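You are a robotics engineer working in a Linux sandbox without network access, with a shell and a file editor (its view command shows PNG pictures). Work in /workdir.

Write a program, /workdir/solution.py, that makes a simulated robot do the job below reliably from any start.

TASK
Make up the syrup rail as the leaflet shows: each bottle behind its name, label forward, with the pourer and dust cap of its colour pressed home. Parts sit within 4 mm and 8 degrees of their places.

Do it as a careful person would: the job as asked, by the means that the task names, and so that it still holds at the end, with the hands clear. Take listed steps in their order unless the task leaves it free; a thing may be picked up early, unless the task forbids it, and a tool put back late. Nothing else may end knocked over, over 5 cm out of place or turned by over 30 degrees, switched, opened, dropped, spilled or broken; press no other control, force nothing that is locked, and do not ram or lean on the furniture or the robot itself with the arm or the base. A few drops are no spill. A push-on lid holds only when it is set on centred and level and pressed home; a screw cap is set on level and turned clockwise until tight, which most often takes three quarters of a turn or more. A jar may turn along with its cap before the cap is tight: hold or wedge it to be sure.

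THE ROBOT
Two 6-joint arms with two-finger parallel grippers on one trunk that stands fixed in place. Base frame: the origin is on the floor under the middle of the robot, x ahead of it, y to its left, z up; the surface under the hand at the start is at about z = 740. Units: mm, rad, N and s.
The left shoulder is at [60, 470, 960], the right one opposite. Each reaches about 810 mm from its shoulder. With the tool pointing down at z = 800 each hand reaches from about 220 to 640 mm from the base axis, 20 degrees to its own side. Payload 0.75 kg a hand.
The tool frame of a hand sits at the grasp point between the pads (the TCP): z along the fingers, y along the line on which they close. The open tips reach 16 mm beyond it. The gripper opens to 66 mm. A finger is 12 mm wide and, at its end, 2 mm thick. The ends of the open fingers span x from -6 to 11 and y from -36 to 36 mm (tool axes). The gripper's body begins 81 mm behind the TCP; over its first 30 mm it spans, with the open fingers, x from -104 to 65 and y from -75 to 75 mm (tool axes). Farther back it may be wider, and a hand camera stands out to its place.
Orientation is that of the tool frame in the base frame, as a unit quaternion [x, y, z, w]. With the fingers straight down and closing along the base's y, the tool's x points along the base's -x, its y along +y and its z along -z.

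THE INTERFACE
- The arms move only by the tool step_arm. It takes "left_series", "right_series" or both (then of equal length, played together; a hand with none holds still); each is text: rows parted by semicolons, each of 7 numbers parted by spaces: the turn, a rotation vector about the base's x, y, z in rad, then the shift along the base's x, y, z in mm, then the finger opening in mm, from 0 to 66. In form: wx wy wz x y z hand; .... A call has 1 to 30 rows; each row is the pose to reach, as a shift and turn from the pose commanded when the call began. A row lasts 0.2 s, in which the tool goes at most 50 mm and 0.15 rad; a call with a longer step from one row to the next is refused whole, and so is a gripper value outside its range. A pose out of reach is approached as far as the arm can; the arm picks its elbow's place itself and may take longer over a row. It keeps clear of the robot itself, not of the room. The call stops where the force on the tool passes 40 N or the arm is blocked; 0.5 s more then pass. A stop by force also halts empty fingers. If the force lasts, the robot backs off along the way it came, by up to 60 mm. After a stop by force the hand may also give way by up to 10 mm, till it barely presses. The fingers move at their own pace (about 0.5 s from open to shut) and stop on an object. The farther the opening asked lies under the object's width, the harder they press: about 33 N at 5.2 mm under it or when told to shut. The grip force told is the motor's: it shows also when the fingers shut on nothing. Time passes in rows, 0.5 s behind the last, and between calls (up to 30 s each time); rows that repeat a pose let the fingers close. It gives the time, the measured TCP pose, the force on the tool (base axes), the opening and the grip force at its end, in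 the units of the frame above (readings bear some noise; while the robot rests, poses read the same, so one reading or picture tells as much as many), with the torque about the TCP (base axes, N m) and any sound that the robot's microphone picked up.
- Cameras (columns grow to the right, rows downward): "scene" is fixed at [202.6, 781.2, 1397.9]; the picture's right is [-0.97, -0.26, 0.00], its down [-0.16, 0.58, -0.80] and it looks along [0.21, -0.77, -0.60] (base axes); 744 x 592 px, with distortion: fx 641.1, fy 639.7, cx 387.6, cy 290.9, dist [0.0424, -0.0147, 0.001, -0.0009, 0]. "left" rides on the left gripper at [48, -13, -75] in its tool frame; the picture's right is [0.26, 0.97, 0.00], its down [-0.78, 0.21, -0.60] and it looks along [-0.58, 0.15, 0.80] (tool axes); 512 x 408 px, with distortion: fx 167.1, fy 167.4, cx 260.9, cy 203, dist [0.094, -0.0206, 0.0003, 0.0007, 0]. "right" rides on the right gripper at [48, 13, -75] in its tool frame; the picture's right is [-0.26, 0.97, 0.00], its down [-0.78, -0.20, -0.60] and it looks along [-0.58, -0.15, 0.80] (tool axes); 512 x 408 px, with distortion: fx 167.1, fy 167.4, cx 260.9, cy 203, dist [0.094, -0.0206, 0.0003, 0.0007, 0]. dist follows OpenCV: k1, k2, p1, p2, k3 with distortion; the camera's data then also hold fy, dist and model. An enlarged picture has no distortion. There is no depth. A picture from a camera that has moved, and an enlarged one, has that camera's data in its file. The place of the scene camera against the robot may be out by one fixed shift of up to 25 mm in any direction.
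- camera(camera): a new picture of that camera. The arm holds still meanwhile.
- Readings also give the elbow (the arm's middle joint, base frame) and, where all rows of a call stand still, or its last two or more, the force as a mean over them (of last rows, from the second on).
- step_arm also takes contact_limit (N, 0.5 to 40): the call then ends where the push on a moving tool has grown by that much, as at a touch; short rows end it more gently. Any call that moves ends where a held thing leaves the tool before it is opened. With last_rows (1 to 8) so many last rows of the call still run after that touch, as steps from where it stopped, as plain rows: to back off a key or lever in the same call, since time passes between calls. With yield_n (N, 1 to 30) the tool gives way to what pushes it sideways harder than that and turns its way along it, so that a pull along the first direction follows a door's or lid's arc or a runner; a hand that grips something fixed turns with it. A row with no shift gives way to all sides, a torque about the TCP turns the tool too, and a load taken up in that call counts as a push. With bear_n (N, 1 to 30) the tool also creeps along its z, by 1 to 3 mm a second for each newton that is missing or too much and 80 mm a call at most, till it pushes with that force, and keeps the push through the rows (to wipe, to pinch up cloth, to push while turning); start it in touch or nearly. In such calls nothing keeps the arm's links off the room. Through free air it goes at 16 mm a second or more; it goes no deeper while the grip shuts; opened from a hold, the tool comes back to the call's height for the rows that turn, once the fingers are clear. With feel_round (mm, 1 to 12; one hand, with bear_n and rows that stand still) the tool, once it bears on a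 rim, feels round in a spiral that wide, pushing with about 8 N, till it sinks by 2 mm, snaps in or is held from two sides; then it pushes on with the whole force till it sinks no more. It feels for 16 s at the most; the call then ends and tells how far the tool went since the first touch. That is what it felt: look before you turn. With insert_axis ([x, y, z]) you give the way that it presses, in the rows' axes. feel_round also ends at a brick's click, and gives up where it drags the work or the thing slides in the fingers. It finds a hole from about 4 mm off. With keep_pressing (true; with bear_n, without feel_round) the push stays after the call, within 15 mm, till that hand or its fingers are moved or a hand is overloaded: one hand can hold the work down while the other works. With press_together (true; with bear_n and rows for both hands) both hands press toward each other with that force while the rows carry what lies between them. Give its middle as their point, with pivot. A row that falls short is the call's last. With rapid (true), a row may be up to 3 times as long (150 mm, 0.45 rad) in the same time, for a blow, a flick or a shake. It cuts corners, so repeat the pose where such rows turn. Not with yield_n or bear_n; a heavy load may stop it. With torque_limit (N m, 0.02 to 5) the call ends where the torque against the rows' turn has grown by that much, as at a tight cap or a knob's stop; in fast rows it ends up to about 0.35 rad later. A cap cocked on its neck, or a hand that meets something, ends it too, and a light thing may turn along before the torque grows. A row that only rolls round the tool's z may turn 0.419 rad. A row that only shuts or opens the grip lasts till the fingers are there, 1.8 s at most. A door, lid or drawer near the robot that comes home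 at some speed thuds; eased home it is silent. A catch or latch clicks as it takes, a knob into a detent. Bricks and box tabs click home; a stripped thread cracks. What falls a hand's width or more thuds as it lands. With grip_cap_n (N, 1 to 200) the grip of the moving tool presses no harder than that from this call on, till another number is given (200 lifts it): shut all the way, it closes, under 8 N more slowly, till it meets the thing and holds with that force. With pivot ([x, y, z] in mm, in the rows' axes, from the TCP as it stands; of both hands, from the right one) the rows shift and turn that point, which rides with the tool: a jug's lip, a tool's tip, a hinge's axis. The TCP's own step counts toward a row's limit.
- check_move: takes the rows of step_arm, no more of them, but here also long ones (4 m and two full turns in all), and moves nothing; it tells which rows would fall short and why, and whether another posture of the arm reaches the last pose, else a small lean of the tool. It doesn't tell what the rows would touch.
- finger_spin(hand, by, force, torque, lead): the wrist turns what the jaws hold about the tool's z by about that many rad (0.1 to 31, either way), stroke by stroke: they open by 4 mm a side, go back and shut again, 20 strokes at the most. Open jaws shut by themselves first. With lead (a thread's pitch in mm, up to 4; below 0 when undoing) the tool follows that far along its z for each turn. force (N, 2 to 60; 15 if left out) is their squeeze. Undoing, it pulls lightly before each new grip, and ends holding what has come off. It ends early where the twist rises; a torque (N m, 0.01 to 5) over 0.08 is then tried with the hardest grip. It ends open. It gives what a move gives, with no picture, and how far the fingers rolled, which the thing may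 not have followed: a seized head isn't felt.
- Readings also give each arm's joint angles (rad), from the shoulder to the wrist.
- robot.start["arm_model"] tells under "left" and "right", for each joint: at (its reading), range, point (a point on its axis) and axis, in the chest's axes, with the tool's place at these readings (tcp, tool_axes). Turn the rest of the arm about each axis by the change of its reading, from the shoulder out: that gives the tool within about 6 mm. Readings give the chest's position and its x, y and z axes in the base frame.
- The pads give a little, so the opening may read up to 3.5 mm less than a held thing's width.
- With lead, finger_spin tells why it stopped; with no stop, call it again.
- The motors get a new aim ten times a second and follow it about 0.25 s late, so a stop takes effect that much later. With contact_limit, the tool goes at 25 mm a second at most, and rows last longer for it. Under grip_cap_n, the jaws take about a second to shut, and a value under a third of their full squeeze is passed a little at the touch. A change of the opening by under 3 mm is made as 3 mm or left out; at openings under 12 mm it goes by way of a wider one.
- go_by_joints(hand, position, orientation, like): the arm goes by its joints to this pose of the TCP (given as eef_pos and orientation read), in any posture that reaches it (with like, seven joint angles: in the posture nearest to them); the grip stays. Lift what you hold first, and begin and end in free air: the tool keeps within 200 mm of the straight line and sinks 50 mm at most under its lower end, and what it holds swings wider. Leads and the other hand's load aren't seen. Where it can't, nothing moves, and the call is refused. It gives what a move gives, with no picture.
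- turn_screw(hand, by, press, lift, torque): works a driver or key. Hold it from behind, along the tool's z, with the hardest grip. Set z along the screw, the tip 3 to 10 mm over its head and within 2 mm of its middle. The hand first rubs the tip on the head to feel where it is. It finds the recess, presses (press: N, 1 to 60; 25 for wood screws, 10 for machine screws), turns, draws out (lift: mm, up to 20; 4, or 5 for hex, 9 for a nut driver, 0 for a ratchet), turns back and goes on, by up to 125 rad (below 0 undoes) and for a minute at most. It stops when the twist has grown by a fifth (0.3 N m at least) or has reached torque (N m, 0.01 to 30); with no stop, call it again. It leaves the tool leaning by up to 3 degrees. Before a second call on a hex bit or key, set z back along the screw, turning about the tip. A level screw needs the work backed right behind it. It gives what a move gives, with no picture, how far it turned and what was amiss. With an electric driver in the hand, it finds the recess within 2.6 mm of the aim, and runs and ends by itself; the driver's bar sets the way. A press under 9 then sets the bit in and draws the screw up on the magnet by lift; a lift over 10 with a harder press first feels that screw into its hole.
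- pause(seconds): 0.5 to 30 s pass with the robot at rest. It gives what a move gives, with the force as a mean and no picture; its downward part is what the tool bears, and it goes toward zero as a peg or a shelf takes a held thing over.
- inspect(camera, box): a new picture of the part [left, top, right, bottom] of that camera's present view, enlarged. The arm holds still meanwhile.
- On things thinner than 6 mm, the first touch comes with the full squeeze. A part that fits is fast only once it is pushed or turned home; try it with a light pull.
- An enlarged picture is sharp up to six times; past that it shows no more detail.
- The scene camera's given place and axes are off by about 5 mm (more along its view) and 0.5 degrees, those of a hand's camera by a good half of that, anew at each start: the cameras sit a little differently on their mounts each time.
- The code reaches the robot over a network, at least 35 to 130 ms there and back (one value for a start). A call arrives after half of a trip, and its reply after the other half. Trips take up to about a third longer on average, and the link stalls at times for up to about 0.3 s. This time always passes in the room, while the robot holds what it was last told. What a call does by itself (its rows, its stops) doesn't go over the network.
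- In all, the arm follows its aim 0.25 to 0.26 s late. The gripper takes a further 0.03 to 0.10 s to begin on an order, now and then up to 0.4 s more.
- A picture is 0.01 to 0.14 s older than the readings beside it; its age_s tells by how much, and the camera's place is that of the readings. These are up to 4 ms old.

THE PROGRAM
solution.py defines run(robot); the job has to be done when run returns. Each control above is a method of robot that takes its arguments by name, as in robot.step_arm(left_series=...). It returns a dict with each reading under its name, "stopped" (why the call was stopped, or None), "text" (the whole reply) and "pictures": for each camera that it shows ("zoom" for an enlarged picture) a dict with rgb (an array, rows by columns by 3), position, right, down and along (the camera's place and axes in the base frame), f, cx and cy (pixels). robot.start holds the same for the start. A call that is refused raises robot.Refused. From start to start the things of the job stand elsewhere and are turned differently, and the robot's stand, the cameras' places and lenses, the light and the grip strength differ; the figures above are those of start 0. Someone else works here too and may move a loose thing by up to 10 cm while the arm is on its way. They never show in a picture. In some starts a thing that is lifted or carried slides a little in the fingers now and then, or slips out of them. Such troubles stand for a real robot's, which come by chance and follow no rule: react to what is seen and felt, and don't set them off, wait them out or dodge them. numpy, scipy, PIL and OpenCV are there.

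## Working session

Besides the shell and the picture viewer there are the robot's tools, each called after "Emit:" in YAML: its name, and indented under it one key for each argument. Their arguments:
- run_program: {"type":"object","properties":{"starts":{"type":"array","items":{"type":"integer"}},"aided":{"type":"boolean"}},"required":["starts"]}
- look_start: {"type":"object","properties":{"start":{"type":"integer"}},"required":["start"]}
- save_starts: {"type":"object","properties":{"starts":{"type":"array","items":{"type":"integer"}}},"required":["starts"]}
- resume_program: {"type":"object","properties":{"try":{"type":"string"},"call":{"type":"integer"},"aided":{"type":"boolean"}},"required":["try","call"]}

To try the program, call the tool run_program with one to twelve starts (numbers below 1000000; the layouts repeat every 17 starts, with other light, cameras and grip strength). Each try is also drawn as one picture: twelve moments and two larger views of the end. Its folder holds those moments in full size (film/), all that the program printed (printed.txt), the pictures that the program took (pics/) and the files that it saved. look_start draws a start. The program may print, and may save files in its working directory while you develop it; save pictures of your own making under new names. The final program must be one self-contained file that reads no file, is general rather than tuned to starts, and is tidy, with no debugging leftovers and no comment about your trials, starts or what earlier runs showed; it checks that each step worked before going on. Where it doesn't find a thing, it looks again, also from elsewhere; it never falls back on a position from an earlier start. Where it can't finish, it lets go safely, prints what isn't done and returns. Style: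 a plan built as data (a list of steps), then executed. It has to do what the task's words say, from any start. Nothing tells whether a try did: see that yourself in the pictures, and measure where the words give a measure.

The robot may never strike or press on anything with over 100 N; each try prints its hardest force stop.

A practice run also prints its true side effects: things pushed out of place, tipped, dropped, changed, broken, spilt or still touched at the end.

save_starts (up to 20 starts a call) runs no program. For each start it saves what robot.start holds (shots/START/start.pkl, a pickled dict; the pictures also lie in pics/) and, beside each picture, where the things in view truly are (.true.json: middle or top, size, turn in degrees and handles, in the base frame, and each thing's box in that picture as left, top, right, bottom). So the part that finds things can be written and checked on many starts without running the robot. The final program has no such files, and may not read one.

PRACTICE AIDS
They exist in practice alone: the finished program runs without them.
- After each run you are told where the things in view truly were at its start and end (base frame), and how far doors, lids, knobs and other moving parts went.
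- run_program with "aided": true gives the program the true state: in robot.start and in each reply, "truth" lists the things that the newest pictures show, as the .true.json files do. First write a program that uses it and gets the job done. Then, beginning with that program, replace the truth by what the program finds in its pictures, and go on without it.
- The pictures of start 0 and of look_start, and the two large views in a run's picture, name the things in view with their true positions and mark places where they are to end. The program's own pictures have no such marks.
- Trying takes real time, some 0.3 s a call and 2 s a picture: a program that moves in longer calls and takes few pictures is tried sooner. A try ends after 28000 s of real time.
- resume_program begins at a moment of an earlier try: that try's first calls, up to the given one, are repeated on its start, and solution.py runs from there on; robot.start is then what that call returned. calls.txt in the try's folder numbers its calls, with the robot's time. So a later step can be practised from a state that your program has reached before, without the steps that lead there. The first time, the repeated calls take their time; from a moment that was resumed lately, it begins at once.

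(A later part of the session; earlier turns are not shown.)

View /workdir/tmp/a.png

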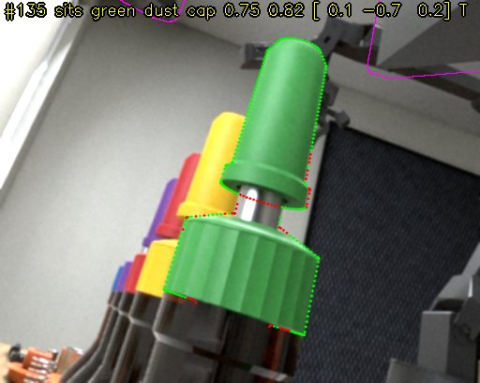

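```bash
cd /workdir; ls; wc -l src/*; cat src/h_work.py
```

```text
build.sh
dev
final.sh
pics
runs
shots
solution.py
src
start0
tmp
   149 src/a_kin.py
   165 src/b_shapes.py
   118 src/b_things.py
   240 src/c_view.py
   215 src/d_arm.py
   198 src/e_plan.py
   186 src/f_find.py
   327 src/g_bench.py
   380 src/h_work.py
    38 src/i_run.py
  2016 total

# ---------------------------------------------------------------- handling parts

NUDGES = ((0, 0), (0, 0), (2.5, 0), (-2.5, 0), (0, 2.5), (0, -2.5))
ASIDES = ((35, 0), (40, 25), (75, 0), (115, 0))
PUSHES = np.arange(8.0, 36, 3)


class Worker:
    """Takes parts to their places, one hold at a time."""

    def __init__(self, bench):
        self.bench, self.last = bench, None

    def stops(self, part):
        """Where a part may be set down on its way, with the cost of each place."""
        bench, kind = self.bench, part.kind
        spots = FIELD[::3, ::3][bench.top[::3, ::3] > 18 + kind.shape.r.max()] + UP * TABLE
        spots = spots[norm(spots[:, :2]) < 720]
        space = bench.space("left", part)
        room = np.min([space.distance(spots + UP * z) for z in (10, kind.shape.length)], 0) - kind.shape.r.max()
        ends = np.array([part.pose[:2, 3], part.home.pose[:2, 3]])
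        tolls = (norm(spots[:, None, :2] - ends).sum(1) - norm(ends[0] - ends[1])) / 250 + np.maximum(50 - room, 0) / 25
        tolls += np.maximum(70 - on_field(bench.top, spots), 0) / 25
        order = []
        for k in np.argsort(tolls):
            if room[k] > 16 and len(order) < 80 and (norm(spots[order] - spots[k]) > 34).all():
                order.append(k)
        stops = [(place, 1.0) for place in bench.vacant(kind, part)]
        if kind is not POURERS:
            stops += [(kind.standing(spots[k]), tolls[k]) for k in order]
        if kind is POURERS or not part.upright:
            lying = [(kind.lying(spots[k], yaw), 2 + tolls[k]) for n, k in enumerate(order) for yaw in HEADINGS[n % 3::3]]
            axes = apply(np.array([place.pose for place, _ in lying]), np.outer([0, 0.25, 0.5, 0.75, 1], UP * kind.shape.length))
            spare = np.minimum(space.distance(axes), on_field(bench.top, axes) - 10).min(1) - kind.shape.r.max()
            roomy = np.flatnonzero(spare > 20)
            stops += [lying[k] for k in roomy[::len(roomy) // 160 + 1]]
        return stops

    def itinerary(self, part, direct=False):
        touched = self.bench.stack(part) + [part.home.base] * (part.kind is POURERS)
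        spaces = {hand: self.bench.space(hand, *touched) for hand in HANDS}
        return Itinerary(part, spaces, [] if direct or self.nearly_home(part) else self.stops(part))

    @staticmethod
    def nearly_home(part):
        return part.place is part.home and (part.kind is not BOTTLES or abs(part.twist) < 0.5)

    def choose(self, parts):
        """The itinerary to follow next: that of a part under way, else the first easy one.

        Wells that both arms reach stay free to the last.
        """
        def rank(part):
            if part is self.last:
                return -np.inf
            return -abs(part.home.pose[1, 3]) if part.kind is BOTTLES else self.itinerary(part, True).cost

        ways = []
        for part in sorted(parts, key=rank):
            ways.append(self.itinerary(part))
            if ways[-1].cost < (np.inf if part is self.last else 13):
                break
        return min(ways, key=lambda way: way.cost)

    # ---- measuring from near by

    def blind(self, view, thing, pose, without=()):
        """Where parts that stand before a thing, and those in without, hide it."""
        distance = norm(apply(pose, thing.shape.middle) - view.eye)
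        before = [other for other in self.bench.things(thing, *without) if isinstance(other, Part) and (
            not isinstance(thing, Part)
            or (other is not thing.home.base and other.home.base is not thing and norm(other.middle - view.eye) < distance))]
        return view.hidden(before + list(without), 1.5)

    def measure(self, view, thing, spread, search, without=()):
        """Fits a thing that is at rest, with a wider search if the narrow one does not find it well."""
        blind, fits = self.blind(view, thing, thing.pose, without), []
        sunk = thing.place.sunk if isinstance(thing, Part) else -np.inf
        for reach in (search, 1.5 * search + 5):
            fits.append(Fit(view, thing.shape, thing.pose, spread, thing.colour, reach, blind, sunk))
            if fits[0].match > 0.75:
                break
        return best_of(fits)

    def resting(self, arm, part, search):
        """Measures anew a part that stands or lies."""
        view = arm.look(part.envelope(4 + search))
        spread = (6, 6, 3, 0.015, 0.015, 0.001) if part.upright else (6, 6, 3, 0.08, 0.08, 0.15)
        fit = self.measure(view, part, spread, search, self.bench.stack(part)[1:])
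        note("rest", part.name, round(fit.match, 2), round(fit.seen, 2), (fit.pose[:3, 3] - part.pose[:3, 3]).round(1), fit=fit)
        if fit.match < 0.55 or fit.seen < 0.25:
            part.sure = False
            raise Trouble(f"the {part.name} is not where it was")
        part.pose = fit.pose
        self.label(part, fit)

    def label(self, part, fit):
        """Turns a bottle's pose to its label, where this picture tells that better than the earlier ones."""
        if part.kind is BOTTLES and part.upright:
            amount, yaw, doubt = read_label([fit], part.colour)
            note("label", round(amount), np.degrees([wrap(yaw - heading(part.pose[:3, 0])), doubt, part.doubt]).round(1))
            if amount > 3 and doubt < max(part.doubt, 0.04):
                part.pose = frame(part.pose[:3, 3], swing(UP, part.pose[:3, 2]) @ turn(2, yaw))
                part.doubt = doubt

    def in_hand(self, arm, grip):
        """Measures how a part lies in the fingers, also where it has slid down in them."""
        part, tool = arm.part, arm.tool
        if not grip.holds(arm.gap):
            raise Trouble(f"the {part.name} is no longer held")
        part.pose = tool @ arm.held
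        view = arm.look(np.vstack([part.envelope(8), part.envelope(4) - UP * 14]))
        blind, fits = self.blind(view, part, part.pose), []
        for slid in (0, 5, 10, 15, 20, 25):
            fits.append(Fit(view, part.shape, shifted(part.pose, -UP * slid), (2.5, 1, 2.5, 0.02, 0.15, 0.02),
                            part.colour, 4, blind, axes=tool[:3, :3]))
            if fits[-1].match > 0.75:
                break
        fit = best_of(fits)
        note("held", part.name, round(fit.match, 2), round(fit.seen, 2), apply(inverse(tool) @ fit.pose, UP * grip.height).round(1), np.degrees(rotvec((inverse(part.pose) @ fit.pose)[:3, :3])).round(1), "SLID" * (fit.guess is not fits[0].guess), fit=fit)
        if fit.match > 0.45:
            part.pose = fit.pose
            self.label(part, fit)
            arm.held = inverse(tool) @ part.pose

    def doubt_from(self, arm, tool, place):
        """By how many mm a picture from this pose, taken past the held part, would leave a place in doubt."""
        part, base, mouth = arm.part, place.base, apply(place.pose, UP * place.sink)
        view, part.pose = arm.view(arm.wide, tool), tool @ arm.held
        points, pixels, normals, looks = view.trace(base.shape, base.pose)
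        shown = view.at(~self.blind(view, base, base.pose, [part]), pixels)
        shown &= norm(points - mouth) < (50 if isinstance(base, Part) else 130)
        slopes = view.slopes(points, normals, mouth) * (shown * np.where(np.isin(looks, (BRASS, SHINY)), 0.2, 0.5))[:, None]
        prior = np.diag(np.array([5, 5, 2.5, 0.015, 0.015, 0.015]) ** -2)
        return np.sqrt(np.linalg.inv(slopes.T @ slopes + prior)[:2, :2].trace())

    def vantages(self, arm, place, hover):
        """Two postures at or near hover from which a place is best measured."""
        options = []
        for aside in np.vstack([0 * UP] + [ring(8) * radius - UP * lower for radius, lower in ASIDES]):
            q = solve(arm.hand, shifted(hover, aside))
            if self.bench.free(arm, q, 10 if aside.any() else 0):
                options.append((self.doubt_from(arm, shifted(hover, aside), place) + norm(aside) / 200, aside, q))
        options.sort(key=lambda option: option[0])
        options[1:] = [option for option in options[1:] if norm(option[1] - options[0][1]) > 30]
        note("vantage", *[f"{cost:.1f} {aside.round()}" for cost, aside, _ in options[:2]], "hover", [round(o[0], 1) for o in options if not o[1].any()])
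        return [q for _, _, q in options[:2]]

    def target(self, arm, place, search):
        """Measures the rail, block, bottle or pourer that the held part is to go into; gives the pose in it."""
        part, base = arm.part, place.base
        part.pose = arm.tool @ arm.held
        if isinstance(base, Part):
            corners = np.array(list(itertools.product((-24, 24), (-24, 24), (-50, 12))))
            view = arm.look(apply(base.pose, UP * base.shape.length) + corners)
            fit = self.measure(view, base, (4, 4, 2, 0.01, 0.01, 0.001), search, [part])
        else:
            points = apply(base.pose, base.shape.outline(UP * 1e3)[:, :3])
            view = arm.look(points[norm(points - place.pose[:3, 3]) < 130])
            fit = self.measure(view, base, (5, 5, 2.5, 0.015, 0.015, 0.015), search, [part])
        note("target", base.name, round(fit.match, 2), round(fit.seen, 2), (place.on(fit.pose)[:3, 3] - place.pose[:3, 3]).round(1), fit=fit)
        if fit.seen < 0.06:
            return place.pose
        if fit.match < 0.55:
            base.sure = False
            raise Trouble(f"the {base.name} is not where it was")
        if isinstance(base, Part):
            base.pose = fit.pose
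        return place.on(fit.pose)

    # ---- one hold

    def take(self, arm, part, way):
        """Comes up to a part, looking as it goes, and closes on it."""
        bench, hand = self.bench, arm.hand
        standoff = backed(part.pose @ inverse(way.held), STANDOFF)
        rise = UP * max(940 - standoff[2, 3], 30)
        arm.opening = way.grip.opening
        for overlook in (shifted(standoff, rise), backed(shifted(standoff, rise / 2), 70), backed(standoff, 70), standoff):
            if overlook is standoff or bench.free(arm, solve(hand, overlook)):
                bench.travel(arm, solve(hand, overlook))
                break
        bench.glance(arm)
        bench.travel(arm, solve(hand, standoff))
        tool = part.pose @ inverse(way.held)
        for search, back, within in ((12, 22, None), (4, 0, 1.0)):
            self.resting(arm, part, search)
            tool = placing(part.pose, way.held, tool, False)
            arm.move(backed(tool, back), within)
        arm.part, arm.held, arm.sounds = part, inverse(arm.tool) @ part.pose, ""
        gap = arm.grip(0)
        note("grip", part.name, hand, way.grip.pitch, gap, (arm.tool[:3, 3] - tool[:3, 3]).round(1))
        if not way.grip.holds(gap):
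            self.let_go(arm, way.grip.opening)
            part.sure = False
            raise Trouble(f"the {part.name} was missed")

    def carry(self, arm, way):
        """Lifts the held part and sets it down at the best place that this hold reaches; gives that place."""
        part, failed = arm.part, []
        arm.load = part.kind.weight
        arm.move(shifted(arm.tool, UP * (part.place.sink + LIFT)))
        while len(failed) < 4:
            self.in_hand(arm, way.grip)
            stop = way.next_stop(arm.held, failed)
            if stop is None:
                break
            place, pose = stop
            note("stop", "home" if place is part.home else place.base.name if place.base else "table", pose[:3, 3].round(), pose[2, 2].round())
            try:
                self.bring(arm, way.grip, place, pose)
                return place
            except Trouble as trouble:
                if not way.grip.holds(arm.gap):
                    raise
                print(f"Trying another place, because {trouble}.")
                note("TROUBLE", trouble)
                failed.append(place)
                arm.move(shifted(arm.tool, UP * 15))
        raise Trouble(f"no place was found for the {part.name}")

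    def bring(self, arm, grip, place, pose):
        """Takes the held part over a place and lets it down into it."""
        bench, part, on_part = self.bench, arm.part, isinstance(place.base, Part)
        clear, spin, tool = UP * (place.sink + LIFT), inverse(place.pose) @ pose, pose @ inverse(arm.held)
        vantages = [] if place.base is None else self.vantages(arm, place, shifted(tool, clear))
        for nudge in NUDGES:
            if vantages:
                bench.travel(arm, vantages.pop(0))
                self.in_hand(arm, grip)
                pose = self.target(arm, place, 8) @ spin
                tool = pose @ inverse(arm.held)
            if norm(arm.tool[:3, 3] - tool[:3, 3] - clear) > 12:
                bench.travel(arm, solve(arm.hand, shifted(tool, clear)))
            if on_part:
                arm.move(shifted(tool, UP * (place.sink + 7)), 2)
            self.in_hand(arm, grip)
            if on_part:
                pose = self.target(arm, place, 3)
            tool = placing(pose, arm.held, tool, place is part.home and part.kind is BOTTLES)
            tool = shifted(tool, turn(2, heading(tool[:3, 1]) + np.pi / 2) @ np.r_[nudge, 0])
            arm.move(shifted(tool, UP * (place.sink + (3 if on_part else 5))), 0.7 if place.sink else 2)
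            if self.enter(arm, place, tool):
                if on_part:
                    self.press(arm, tool)
                return
            arm.move(shifted(tool, clear), free=False)
        raise Trouble(f"the {part.name} does not go into its place")

    def enter(self, arm, place, tool):
        """Lowers a held part, first by a little to feel that it enters; tells whether it went down."""
        if place.sink:
            arm.move(shifted(tool, UP * (place.sink - 7)), pace=4, free=False)
            if arm.tool[2, 3] - tool[2, 3] > place.sink - 4:
                arm.bear(shifted(tool, UP * (place.sink - 5)), (3, 5, 5, 5))
            note("enter", (arm.tool[:3, 3] - tool[:3, 3] - UP * place.sink).round(1), arm.force)
            if arm.tool[2, 3] - tool[2, 3] > place.sink - 3.5:
                return False
        arm.move(shifted(tool, -UP * (0 if isinstance(place.base, Part) else 3)), pace=5, free=False)
        note("down", (arm.tool[:3, 3] - tool[:3, 3]).round(1), arm.force)
        return arm.tool[2, 3] - tool[2, 3] < 9

    def press(self, arm, tool):
        """Pushes the held part down with a growing force until it snaps home, and eases off again."""
        for force in PUSHES:
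            if "snap" in arm.sounds or arm.stopped or norm(arm.force) > 36:
                break
            arm.bear(shifted(tool, UP * (arm.tool[2, 3] - tool[2, 3] - 0.5)), force + np.array([-2, 0, 0]))
            note("press", round(force), (arm.tool[:3, 3] - tool[:3, 3]).round(1), arm.force, arm.sounds)
        if not arm.stopped:
            arm.bear(arm.tool, force * np.array([0.5, 0.2, 0]))

    def untwist(self, arm):
        """Turns a held bottle in its well till its label faces forward."""
        pose = arm.tool @ arm.held
        turned = frame(pose[:3, 3], turn(2, -arm.part.twist) @ pose[:3, :3])
        arm.move(turned @ inverse(arm.held), 1.5, pace=5, free=False)

    def let_go(self, arm, opening):
        arm.part, arm.load, tool = None, 0.0, arm.tool
        arm.grip(opening)
        arm.move(backed(tool, STANDOFF), free=False)

    def stands(self, bottle):
        """Looks, from in front if need be, whether a bottle stands in its well with its label forward."""
        bench = self.bench
        for side in np.array([0.6, -0.6, 0.9, -0.9]) * np.sign(bottle.pose[1, 3]):
            arm = bottle.doubt > 0.05 and bench.face(bottle.middle, heading(bottle.pose[:3, 0]) + side, 170,
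                                                     bench.stack(bottle) + [bench.rail])
            if arm:
                self.resting(arm, bottle, 8)
        miss = norm(bottle.pose[:3, 3] - bottle.home.pose[:3, 3])
        note("stands", bottle.name, round(miss, 1), round(np.degrees(bottle.twist), 1), round(np.degrees(bottle.doubt), 1))
        return miss < 9 and abs(bottle.twist) < 0.07 and bottle.doubt < 0.1

    def sits(self, arm, part):
        """Looks whether a pourer or cap that has snapped in sits as low as it should."""
        home, base = part.home, part.home.base
        view = arm.look(np.vstack([part.envelope(6), apply(base.pose, ring(8) * 27 + UP * (base.shape.length - 50))]))
        under = self.measure(view, base, (4, 4, 2, 0.01, 0.01, 0.001), 5, self.bench.stack(part))
        pose = home.on(under.pose)
        fit = Fit(view, part.shape, pose, (0.5, 0.5, 5, 0.01, 0.01, 0.001), part.colour, 5,
                  view.hidden(self.bench.stack(part)[1:], 1), home.sunk)
        note("sits", part.name, round(under.match, 2), round(fit.match, 2), (fit.pose[:3, 3] - pose[:3, 3]).round(1), part.snapped, fit=fit, fits=[under])
        if fit.match < 0.35:
            self.resting(arm, part, 14)
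            return False
        part.pose = fit.pose
        return fit.pose[2, 3] - pose[2, 3] < (4 if part.snapped else 1 if part.tries > 3 else -np.inf)

    def leg(self, part, way):
        """Takes a part, sets it right at its home or moves it on, lets go and looks how it stands."""
        arm, place = self.bench.arms[way.hand], part.home
        self.take(arm, part, way)
        if not self.nearly_home(part):
            part.snapped = False
            place = self.carry(arm, way)
        elif part.kind is BOTTLES:
            self.untwist(arm)
        else:
            self.press(arm, arm.tool)
        part.rest(place, arm.tool @ arm.held)
        part.snapped |= "snap" in arm.sounds
        part.doubt += 0.05
        self.let_go(arm, way.grip.opening)
        if place is part.home and part.kind is not BOTTLES:
            part.seated = self.sits(arm, part)
        else:
            self.resting(arm, part, 8)
            part.seated = place is part.home and self.stands(part)

    def recover(self):
        """After a trouble: lowers what a hand still holds till it touches, opens the hand and draws it back."""
        for arm in self.bench.arms.values():
            part = arm.part
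            if part is not None:
                part.pose, part.sure = arm.tool @ arm.held, False
                with contextlib.suppress(Trouble):
                    if arm.grip(0) > 4:
                        drop = TABLE - 4 - part.envelope(0)[:, 2].min()
                        arm.move(shifted(arm.tool, UP * drop), pace=5, free=False, contact_limit=8)
                with contextlib.suppress(Trouble):
                    self.let_go(arm, min(max(arm.gap, 26) + 16, 66))

    # ---- the steps of the plan

    def seat_all(self, kind):
        """Seats the five parts of a kind."""
        parts = [part for part in self.bench.parts if part.kind is kind]
        while not all(part.seated for part in parts):
            self.bench.locate()
            waiting = [part for part in parts if part.sure and not part.seated and part.tries < 14]
            if not waiting:
                raise Hopeless(f"a {kind.name} could not be found, reached or seated")
            way = self.choose(waiting)
            part = self.last = way.part
            part.tries += 1
            note("LEG", part.name, way.hand, way.grip.pitch, round(way.cost, 1))
            if np.isinf(way.cost):
                part.tries, part.sure = part.tries + 3, False
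                raise Trouble(f"no way was found to take the {part.name}")
            self.leg(part, way)

    def review(self):
        """Looks once more at each bottle with what sits on it, and sets right what has not stayed so."""
        bench = self.bench
        bench.locate()
        for bottle in [part for part in bench.parts if part.kind is BOTTLES]:
            bottle.doubt, bottle.seated = np.pi, False
            bottle.seated = self.stands(bottle)
            for part in bench.stack(bottle)[1:]:
                part.seated = False
                part.seated = self.sits(bench.active, part)
        for kind in (BOTTLES, POURERS, CAPS):
            self.seat_all(kind)

    def clear(self):
        for arm in self.bench.arms.values():
            self.bench.park(arm)
```

```bash
cd /workdir; cat src/a_kin.py src/b_shapes.py src/b_things.py
```

```text
import contextlib
import copy
import itertools

import cv2
import numpy as np
from scipy.optimize import least_squares
from scipy.sparse.csgraph import dijkstra
from scipy.spatial.transform import Rotation

# ---------------------------------------------------------------- geometry

UP = np.array([0.0, 0.0, 1.0])
HANDS = ("left", "right")
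SIDE = {"left": -1.0, "right": 1.0}
SHOULDER = {"left": np.array([60.0, 470.0, 960.0]), "right": np.array([60.0, -470.0, 960.0])}
UPPER_ARM, UPPER_BEND, FOREARM, HAND = 305.85, 0.19595, 300.0, 199.9
JOINT_LOW = np.array([-1.5, -1.2, 0.4, -2.92, 0.17, -2.92])
JOINT_HIGH = np.array([1.7, 1.16, 2.7, 2.92, 2.1, 2.92])
FLANGE = np.array([[0.0, 0.0, 1.0], [0.0, 1.0, 0.0], [-1.0, 0.0, 0.0]])


def norm(v):
    return np.linalg.norm(v, axis=-1)


def unit(v):
    v = np.asarray(v, float)
    return v / np.maximum(norm(v), 1e-12)[..., None]


def wrap(angle):
    return (angle + np.pi) % (2 * np.pi) - np.pi


def heading(v):
    return np.arctan2(v[..., 1], v[..., 0])


def level(angle):
    """The level unit vector with this heading."""
    return np.stack([np.cos(angle), np.sin(angle), np.zeros_like(angle)], -1)


def turn(axis, angle):
    """Rotation matrices about the x, y or z axis (0, 1, 2)."""
    angle = np.asarray(angle, float)
    i, j = (axis + 1) % 3, (axis + 2) % 3
    m = np.zeros(angle.shape + (3, 3))
    m[..., axis, axis] = 1
    m[..., i, i] = m[..., j, j] = np.cos(angle)
    m[..., j, i] = np.sin(angle)
    m[..., i, j] = -m[..., j, i]
    return m


def rot(vector):
    return Rotation.from_rotvec(vector).as_matrix()


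def rotvec(matrix):
    return Rotation.from_matrix(matrix).as_rotvec()


def swing(a, b):
    """The shortest rotation that takes direction a to direction b."""
    c = np.cross(a, b)
    return rot(unit(c) * np.arctan2(norm(c), np.dot(a, b)))


def frame(position, axes=np.eye(3)):
    position, axes = np.asarray(position, float), np.asarray(axes, float)
    m = np.zeros(np.broadcast_shapes(position.shape[:-1], axes.shape[:-2]) + (4, 4))
    m[..., :3, :3], m[..., :3, 3], m[..., 3, 3] = axes, position, 1
    return m


def inverse(m):
    axes = np.swapaxes(m[..., :3, :3], -1, -2)
    return frame(-(axes @ m[..., :3, 3:])[..., 0], axes)


def apply(m, points):
    return np.asarray(points, float) @ np.swapaxes(m[..., :3, :3], -1, -2) + (
        m[..., None, :3, 3] if m.ndim > 2 else m[:3, 3])


def shifted(m, by):
    return frame(m[..., :3, 3] + by, m[..., :3, :3])


def between(a, b, shares):
    """Poses on the straight way from a to b."""
    shares = np.asarray(shares, float)[:, None]
    spin = rotvec(b[:3, :3] @ a[:3, :3].T)
    return frame(a[:3, 3] + shares * (b[:3, 3] - a[:3, 3]), rot(shares * spin) @ a[:3, :3])


def tool_axes(yaw, tilt):
    """Fingers leaning by tilt from straight down toward the heading yaw, closing level."""
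    return turn(2, yaw) @ turn(1, np.pi / 2 - np.asarray(tilt)) @ FLANGE


def chain(hand, q):
    """Tool pose, and a point on and the direction of each joint axis."""
    q, s = np.asarray(q, float), SIDE[hand]
    waist = turn(2, s * q[..., 0])
    elbow = SHOULDER[hand] + (waist @ turn(1, q[..., 1] + UPPER_BEND))[..., 2] * UPPER_ARM
    forearm = waist @ turn(1, q[..., 1] + q[..., 2] - np.pi / 2)
    wrist = elbow + forearm[..., 0] * FOREARM
    rolled = forearm @ turn(0, s * q[..., 3])
    flange = rolled @ turn(1, q[..., 4]) @ turn(0, s * q[..., 5])
    base = np.broadcast_to(SHOULDER[hand], elbow.shape)
    points = np.stack([base, base, elbow, wrist, wrist, wrist], -2)
    axes = np.stack([s * waist[..., 2], waist[..., 1], waist[..., 1], s * forearm[..., 0],
                     rolled[..., 1], s * flange[..., 0]], -2)
    return frame(wrist + flange[..., 0] * HAND, flange @ FLANGE), points, axes


def forward(hand, q):
    return chain(hand, q)[0]


def levers(hand, q, point, direction):
    """Torque at each joint, in N m for each newton along direction at point."""
    _, points, axes = chain(hand, q)
    arms = np.asarray(point)[..., None, :] - points
    return (np.cross(arms, np.asarray(direction)[..., None, :]) * axes).sum(-1) / 1000


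def solve(hand, tool):
    """Joint angles for tool poses, with the elbow up and the wrist bent forward; NaN out of reach."""
    s = SIDE[hand]
    d = tool[..., :3, 3] - HAND * tool[..., :3, 2] - SHOULDER[hand]
    span = norm(d)
    with np.errstate(invalid="ignore"):
        lift = np.arccos((UPPER_ARM ** 2 + span ** 2 - FOREARM ** 2) / (2 * UPPER_ARM * span))
        bend = np.arccos((span ** 2 - UPPER_ARM ** 2 - FOREARM ** 2) / (2 * UPPER_ARM * FOREARM))
    q1 = np.arctan2(norm(d[..., :2]), d[..., 2]) - lift - UPPER_BEND
    q2 = bend + UPPER_BEND
    forearm = turn(2, heading(d)) @ turn(1, q1 + q2 - np.pi / 2)
    m = np.swapaxes(forearm, -1, -2) @ tool[..., :3, :3] @ FLANGE.T
    return np.stack([s * heading(d), q1, q2, s * np.arctan2(m[..., 1, 0], -m[..., 2, 0]),
                     np.arccos(np.clip(m[..., 0, 0], -1, 1)), s * np.arctan2(m[..., 0, 1], m[..., 0, 2])], -1)


def usable(q, spare=0.0):
    """Whether postures keep off the joints' ends, a stretched elbow and a straight wrist."""
    return ((q > JOINT_LOW + spare) & (q < JOINT_HIGH - spare)).all(-1)

# ---------------------------------------------------------------- shapes

TABLE = 740.0
DARK, TINT, SHINY, BRASS, HOLE, GLASS = range(6)


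class Outline:
    """Points on the edges of a thing, the way along and out of each edge, and what it bounds."""

    def __init__(self):
        self.rows = [np.zeros((0, 10))]

    def add(self, points, along, out, look):
        points = np.atleast_2d(points)
        columns = [np.broadcast_to(v, points.shape) for v in (points, along, out)]
        self.rows.append(np.column_stack(columns + [np.full(len(points), look)]))

    def line(self, a, b, out, look, step):
        a, b = np.asarray(a, float), np.asarray(b, float)
        n = max(1, int(norm(b - a) / step))
        self.add(a + (np.arange(n)[:, None] + 0.5) / n * (b - a), unit(b - a), out, look)

    def table(self):
        return np.vstack(self.rows)


def ring(n):
    return level((np.arange(n) + 0.5) * 2 * np.pi / n)


class Turned:
    """A round part: rows of height, radius and the look of the wall up to the next row.

    rods are the cylinders that it fills; bore is the radius of a mouth in its top.
    """

    def __init__(self, rows, step, rods, bore=None):
        self.z, self.r, self.look = np.array(rows, float).T
        self.step, self.length, self.rods, self.bore = step, self.z[-1], rods, bore
        self.normals = unit(np.c_[np.diff(self.z), -np.diff(self.r)])
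        self.walls = np.flatnonzero(np.diff(self.z) > 0)
        self.middle = UP * self.length / 2

    def hulls(self, look=None):
        return [np.vstack([ring(16) * self.r[k] + UP * self.z[k] for k in (i, i + 1)])
                for i in self.walls if look in (None, self.look[i])]

    def outline(self, eye):
        edges, z, r = Outline(), self.z, self.r
        for i in self.walls:
            radial, axial = self.normals[i]
            cosine = (r[i] - axial / radial * (eye[2] - z[i])) / max(norm(eye[:2]), 1e-6)
            for side in (-1, 1) if abs(cosine) < 1 else ():
                e = level(heading(eye) + side * np.arccos(cosine))
                edges.line(e * r[i] + UP * z[i], e * r[i + 1] + UP * z[i + 1],
                           e * radial + UP * axial, self.look[i], self.step)
        for i in range(1, len(z) - 1):
            e = ring(max(1, int(2 * np.pi * r[i] / self.step)))
            points = e * r[i] + UP * z[i]
            a, b = (e * radial + UP * axial for radial, axial in self.normals[i - 1:i + 1])
            turning = ((eye - points) * a).sum(1) * ((eye - points) * b).sum(1) < 0
            edges.add(points[turning], np.cross(UP, e[turning]), unit(a + b)[turning], self.look[i])
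        rows = edges.table()
        edges.rows = [rows[~self.hides(eye, rows[:, :3], rows[:, 9])]]
        if self.bore and eye[2] - self.length > 0.3 * norm(eye[:2]):
            e = ring(40)
            for e, radius in ((e, self.bore), (e[e @ eye > r[-2]], r[-2])):
                edges.add(e * radius + UP * self.length, np.cross(UP, e), e, SHINY)
        return edges.table()

    def hides(self, eye, points, looks):
        """Which points lie behind the part, or before a wall of their own look."""
        i, d = self.walls, (points - eye)[:, None]
        slope = np.diff(self.r)[i] / np.diff(self.z)[i]
        dz = np.where(np.abs(d[..., 2]) < 1e-6, 1e-6, d[..., 2])
        ends = np.sort([(self.z[k] - eye[2]) / dz for k in (i, i + 1)], 0)
        low, high = ends[0], np.minimum(ends[1], np.where(looks[:, None] == self.look[i], 9, 1))
        r0, dr = self.r[i] + slope * (eye[2] - self.z[i]), slope * dz
        bend = (d[..., :2] ** 2).sum(-1) - dr ** 2
        nearest = (r0 * dr - d[..., :2] @ eye[:2]) / np.where(np.abs(bend) < 1e-6, 1e-6, bend)
        t = np.stack([low, high, np.clip(nearest, low, high)])
        depth = (r0 + dr * t - norm(eye[:2] + t[..., None] * d[..., :2])).max(0)
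        return ((depth > 0.1) & (low < high)).any(1)


class Holder:
    """A dark bar with a row of five holes along its x; the origin is the middle of its top."""

    def __init__(self, size, pitch, radius, depth, plate=None):
        self.size, self.radius, self.depth, self.plate = np.array(size, float), radius, depth, plate
        self.holes = np.outer(np.arange(-2, 3), [pitch, 0, 0])
        self.middle = -UP * size[2] / 2

    def hulls(self, look=None):
        return [self.middle + self.size * np.array(list(itertools.product((-0.5, 0.5), repeat=3)))]

    def outline(self, eye):
        edges, axes, half = Outline(), np.eye(3), self.size / 2
        for i, j, k in ((0, 1, 2), (1, 2, 0), (2, 0, 1)):
            for a, b in itertools.product((axes[j], -axes[j]), (axes[k], -axes[k])):
                middle = self.middle + (a + b) * half
                if ((eye - middle) @ a > 0) != ((eye - middle) @ b > 0):
                    out = b if (eye - middle) @ a > 0 else a
                    wider = (a + b) * [1, 1, 0] * (middle[2] < 1 - self.size[2] and bool(self.plate))
                    edges.line(middle + wider - axes[i] * half, middle + wider + axes[i] * half,
                               out, DARK, 4)
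        if self.plate and eye[1] < -self.size[1]:
            width, top, bottom = self.plate
            y = -half[1] - 0.3
            edges.line([-width, y, top], [width, y, top], UP, BRASS, 4)
            edges.line([-width, y, bottom], [width, y, bottom], -UP, BRASS, 4)
        e = ring(int(1.4 * self.radius))
        for hole in self.holes:
            edges.add(hole + e * self.radius, np.cross(UP, e), e, HOLE)
        return edges.table()


class Fingers:
    """Both fingers at one opening, in the tool's frame."""

    middle = np.zeros(3)

    def __init__(self, gap):
        self.gap = gap

    def sides(self, points):
        return [(np.array(points, float) + [0, self.gap / 2, 0]) * [1, s, 1] for s in (-1, 1)]

    def hulls(self, look=None):
        cuts = [[(x, y, z) for x in xs for y in ys] for z, xs, ys in (
            (16.2, (-2.7, 7.7), (-0.2, 2.2)), (-20, (-16, 14.5), (3.4, 19.2)), (-52, (-31, 28), (6.6, 30)),
            (-84, (-31, 20), (0, 36)))]
        return [hull for a, b in zip(cuts, cuts[1:]) for hull in self.sides(a + b)]

    def outline(self, eye):
        edges = Outline()
        for a, b, c, d, e in self.sides([(7.45, 0, 16), (-2.45, 0, 16), (-15.65, 3.65, -20),
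                                         (7.45, 2, 16), (14.2, 18.85, -20)]):
            edges.line(a, b, UP, DARK, 0.5)
            edges.line(b, c, [-1, 0, 0], DARK, 1.2)
            edges.line(d, e, [0, np.sign(e[1]), 0], DARK, 1.2)
        return edges.table()


class Leaflet:
    """A leaning board; the origin is the middle of its foot, and z runs up its face."""

    size = np.array([420.0, 6.0, 306.0])
    middle = np.array([0.0, 3.0, 153.0])
    lean = frame(0 * UP, turn(0, -0.54))
    hulls = Holder.hulls


RAIL = Holder((380, 76, 32), 74, 25.5, 22, plate=(182, -6, -25.8))
BLOCK = Holder((250, 48, 18), 50, 9, 13)
LEAFLET = Leaflet()
BOTTLE = Turned([(z, r, GLASS) for z, r in ((0, 0), (0, 22.8), (3, 25), (90, 25), (101, 21.9), (110, 15.9), (117, 12),
                                            (133.5, 12), (133.5, 13.2), (140, 13.2), (140, 0))],
                2.0, [(0, 104, 25), (104, 140, 13.5)], bore=8.9)
POURER = Turned([(0, 0, DARK), (0, 6.5, DARK)] + [(z, 8.5 if z % 4 else 7, DARK) for z in range(4, 18, 2)]
                + [(20, 7, TINT), (20, 13.35, TINT), (32, 13.35, TINT), (35, 5.5, SHINY), (35, 4.5, SHINY),
                   (50, 4.5, SHINY), (68, 3, SHINY), (68, 0, SHINY)], 0.8, [(0, 20, 9), (20, 34, 13.5), (34, 68, 4.5)])
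CAP = Turned([(0, 0, TINT), (0, 9, TINT), (3, 9, TINT), (3.8, 7.8, TINT), (29, 7, TINT),
              (32, 5.07, TINT), (32, 0, TINT)], 0.8, [(0, 32, 8.5)])

# ---------------------------------------------------------------- things

SYRUPS = {"green": "mint", "yellow": "honey", "red": "berry", "purple": "violet", "blue": "orgeat"}
LABEL_SPAN = np.radians(70)


class Grip:
    """Where on a part's axis the pads close, how far the hand leans from that axis, and how near its tips."""

    def __init__(self, height, pitch, deep, width, cost):
        self.height, self.pitch, self.width, self.cost = height, pitch, width, cost
        self.opening = min(width + 16, 66)
        self.tool = frame(UP * height, tool_axes(0.0, pitch)) @ frame([-1 - deep / 8, 0, -deep])

    def holds(self, gap):
        return 0.88 * self.width - 2.5 < gap < self.width + 1.6


class Kind:
    """A sort of part.

    lies: the height and tilt at which it lies; likeness: the least score by which it is recognised;
    fallen: further grips for when it has fallen over.
    """

    def __init__(self, name, shape, lies, weight, likeness, grips, fallen=()):
        self.name, self.shape, self.lies, self.weight, self.likeness = name, shape, lies, weight, likeness
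        self.grips, self.fallen = ([Grip(*grip) for grip in rows] for rows in (grips, fallen))

    def standing(self, spot):
        return Place(frame(np.r_[spot[:2], TABLE]))

    def lying(self, spot, yaw, lies=None):
        height, tilt = lies or self.lies
        return Place(frame(np.r_[spot[:2], TABLE + height], turn(2, yaw) @ turn(1, tilt)) @ frame(-self.shape.middle))

    def askew(self, spot):
        """Places at any tilt, also propped up or on top of something."""
        return [self.lying(spot, yaw, (self.lies[0] + lift, tilt)) for lift in (3, 21)
                for tilt in np.linspace(0, np.pi, 9)
                for yaw in np.linspace(0, 2 * np.pi, 1 + int(20 * np.sin(tilt)), endpoint=False)]


BOTTLES = Kind("bottle", BOTTLE, (25, np.pi / 2), 2.5, 0.5,
               [(135, pitch, 0, 26.4, cost) for pitch, cost in ((0.5, 0), (0.3, 0.2), (0.75, 0.9), (0, 1.0), (-0.5, 2))],
               [(80, pitch, 4, 50, 1) for pitch in (0.6, 0.85, 1.1, 1.35, 1.57, -0.85, -1.1)]
               + [(60, pitch, 6, 50, 2) for pitch in (1.85, 2.1, 2.35, 2.6, -1.4, -1.75, -2.05, -2.3, -2.55)])
POURERS = Kind("pourer", POURER, (13.4, np.pi / 2), 0.1, 0.47,
               [(29, pitch, 8, 26.7, cost) for pitch, cost in (
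                   (0.5, 0), (0.25, 0.2), (0, 0.5), (0.75, 0.1), (0.95, 0.3), (1.2, 0.6), (1.57, 1.2),
                   (-0.4, 2.5), (-0.95, 2.5), (-1.25, 2), (-1.57, 2))],
               [(44, pitch, 11, 9, 5) for pitch in (0.6, 1.0, 1.57, 2.1, -1.0, -1.57, -2.1)])
CAPS = Kind("dust cap", CAP, (8.2, 1.62), 0.03, 0.72,
            [(16, pitch, 8, 15, cost) for pitch, cost in ((0.5, 0), (0.25, 0.1), (0, 0.4), (0.75, 0.1), (-0.4, 2.5))]
            + [(16, pitch, 11.5, 15, cost) for pitch, cost in (
                (0.9, 0.6), (1.05, 0.6), (1.3, 0.8), (1.57, 1.2), (-0.95, 2.5), (-1.25, 2), (-1.57, 2))])


class Thing:
    """Something on the table. It is found when its pose is known, and sure as long as it is seen there."""

    colour = None

    def __init__(self, name, shape, pose=None):
        self.name, self.shape, self.pose = name, shape, pose
        self.sure, self.searches = False, 0

    @property
    def middle(self):
        return apply(self.pose, self.shape.middle)

    def envelope(self, rim):
        points = apply(self.pose, np.vstack(self.shape.hulls()))
        return points + unit(points - self.middle) * rim


class Place:
    """Where a part can rest: on the table, or in a base, in whose frame its pose then is.

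    The part goes in by sink, and what lies under its own height sunk is hidden there.
    """

    def __init__(self, local, base=None, sink=0.0, sunk=-1.0):
        self.local, self.base, self.sink, self.sunk = local, base, sink, sunk

    @property
    def pose(self):
        return self.local if self.base is None else self.on(self.base.pose)

    def on(self, base_pose):
        """The upright pose under the mouth of a base that stands so."""
        pose = base_pose @ self.local
        return frame(apply(pose, UP * self.sink) - UP * self.sink, turn(2, heading(pose[:3, 0])))


class Part(Thing):
    """A bottle, pourer or cap. A bottle's x points at the middle of its label, to within doubt."""

    def __init__(self, kind, colour, home):
        super().__init__(f"{SYRUPS[colour] if kind is BOTTLES else colour} {kind.name}", kind.shape)
        self.kind, self.colour, self.home = kind, colour, home
        self.place, self.doubt, self.tries = None, np.pi, 0
        self.seated = self.snapped = False

    @property
    def upright(self):
        return self.pose[2, 2] > 0.9

    @property
    def twist(self):
        """By how much it is turned from its home."""
        return wrap(heading(self.pose[:3, 0]) - heading(self.home.pose[:3, 0]))

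    def rest(self, place, pose):
        self.place = self.home if place.local is self.home.local else place
        self.pose, self.sure = pose, True
        self.seated &= self.place is self.home
```

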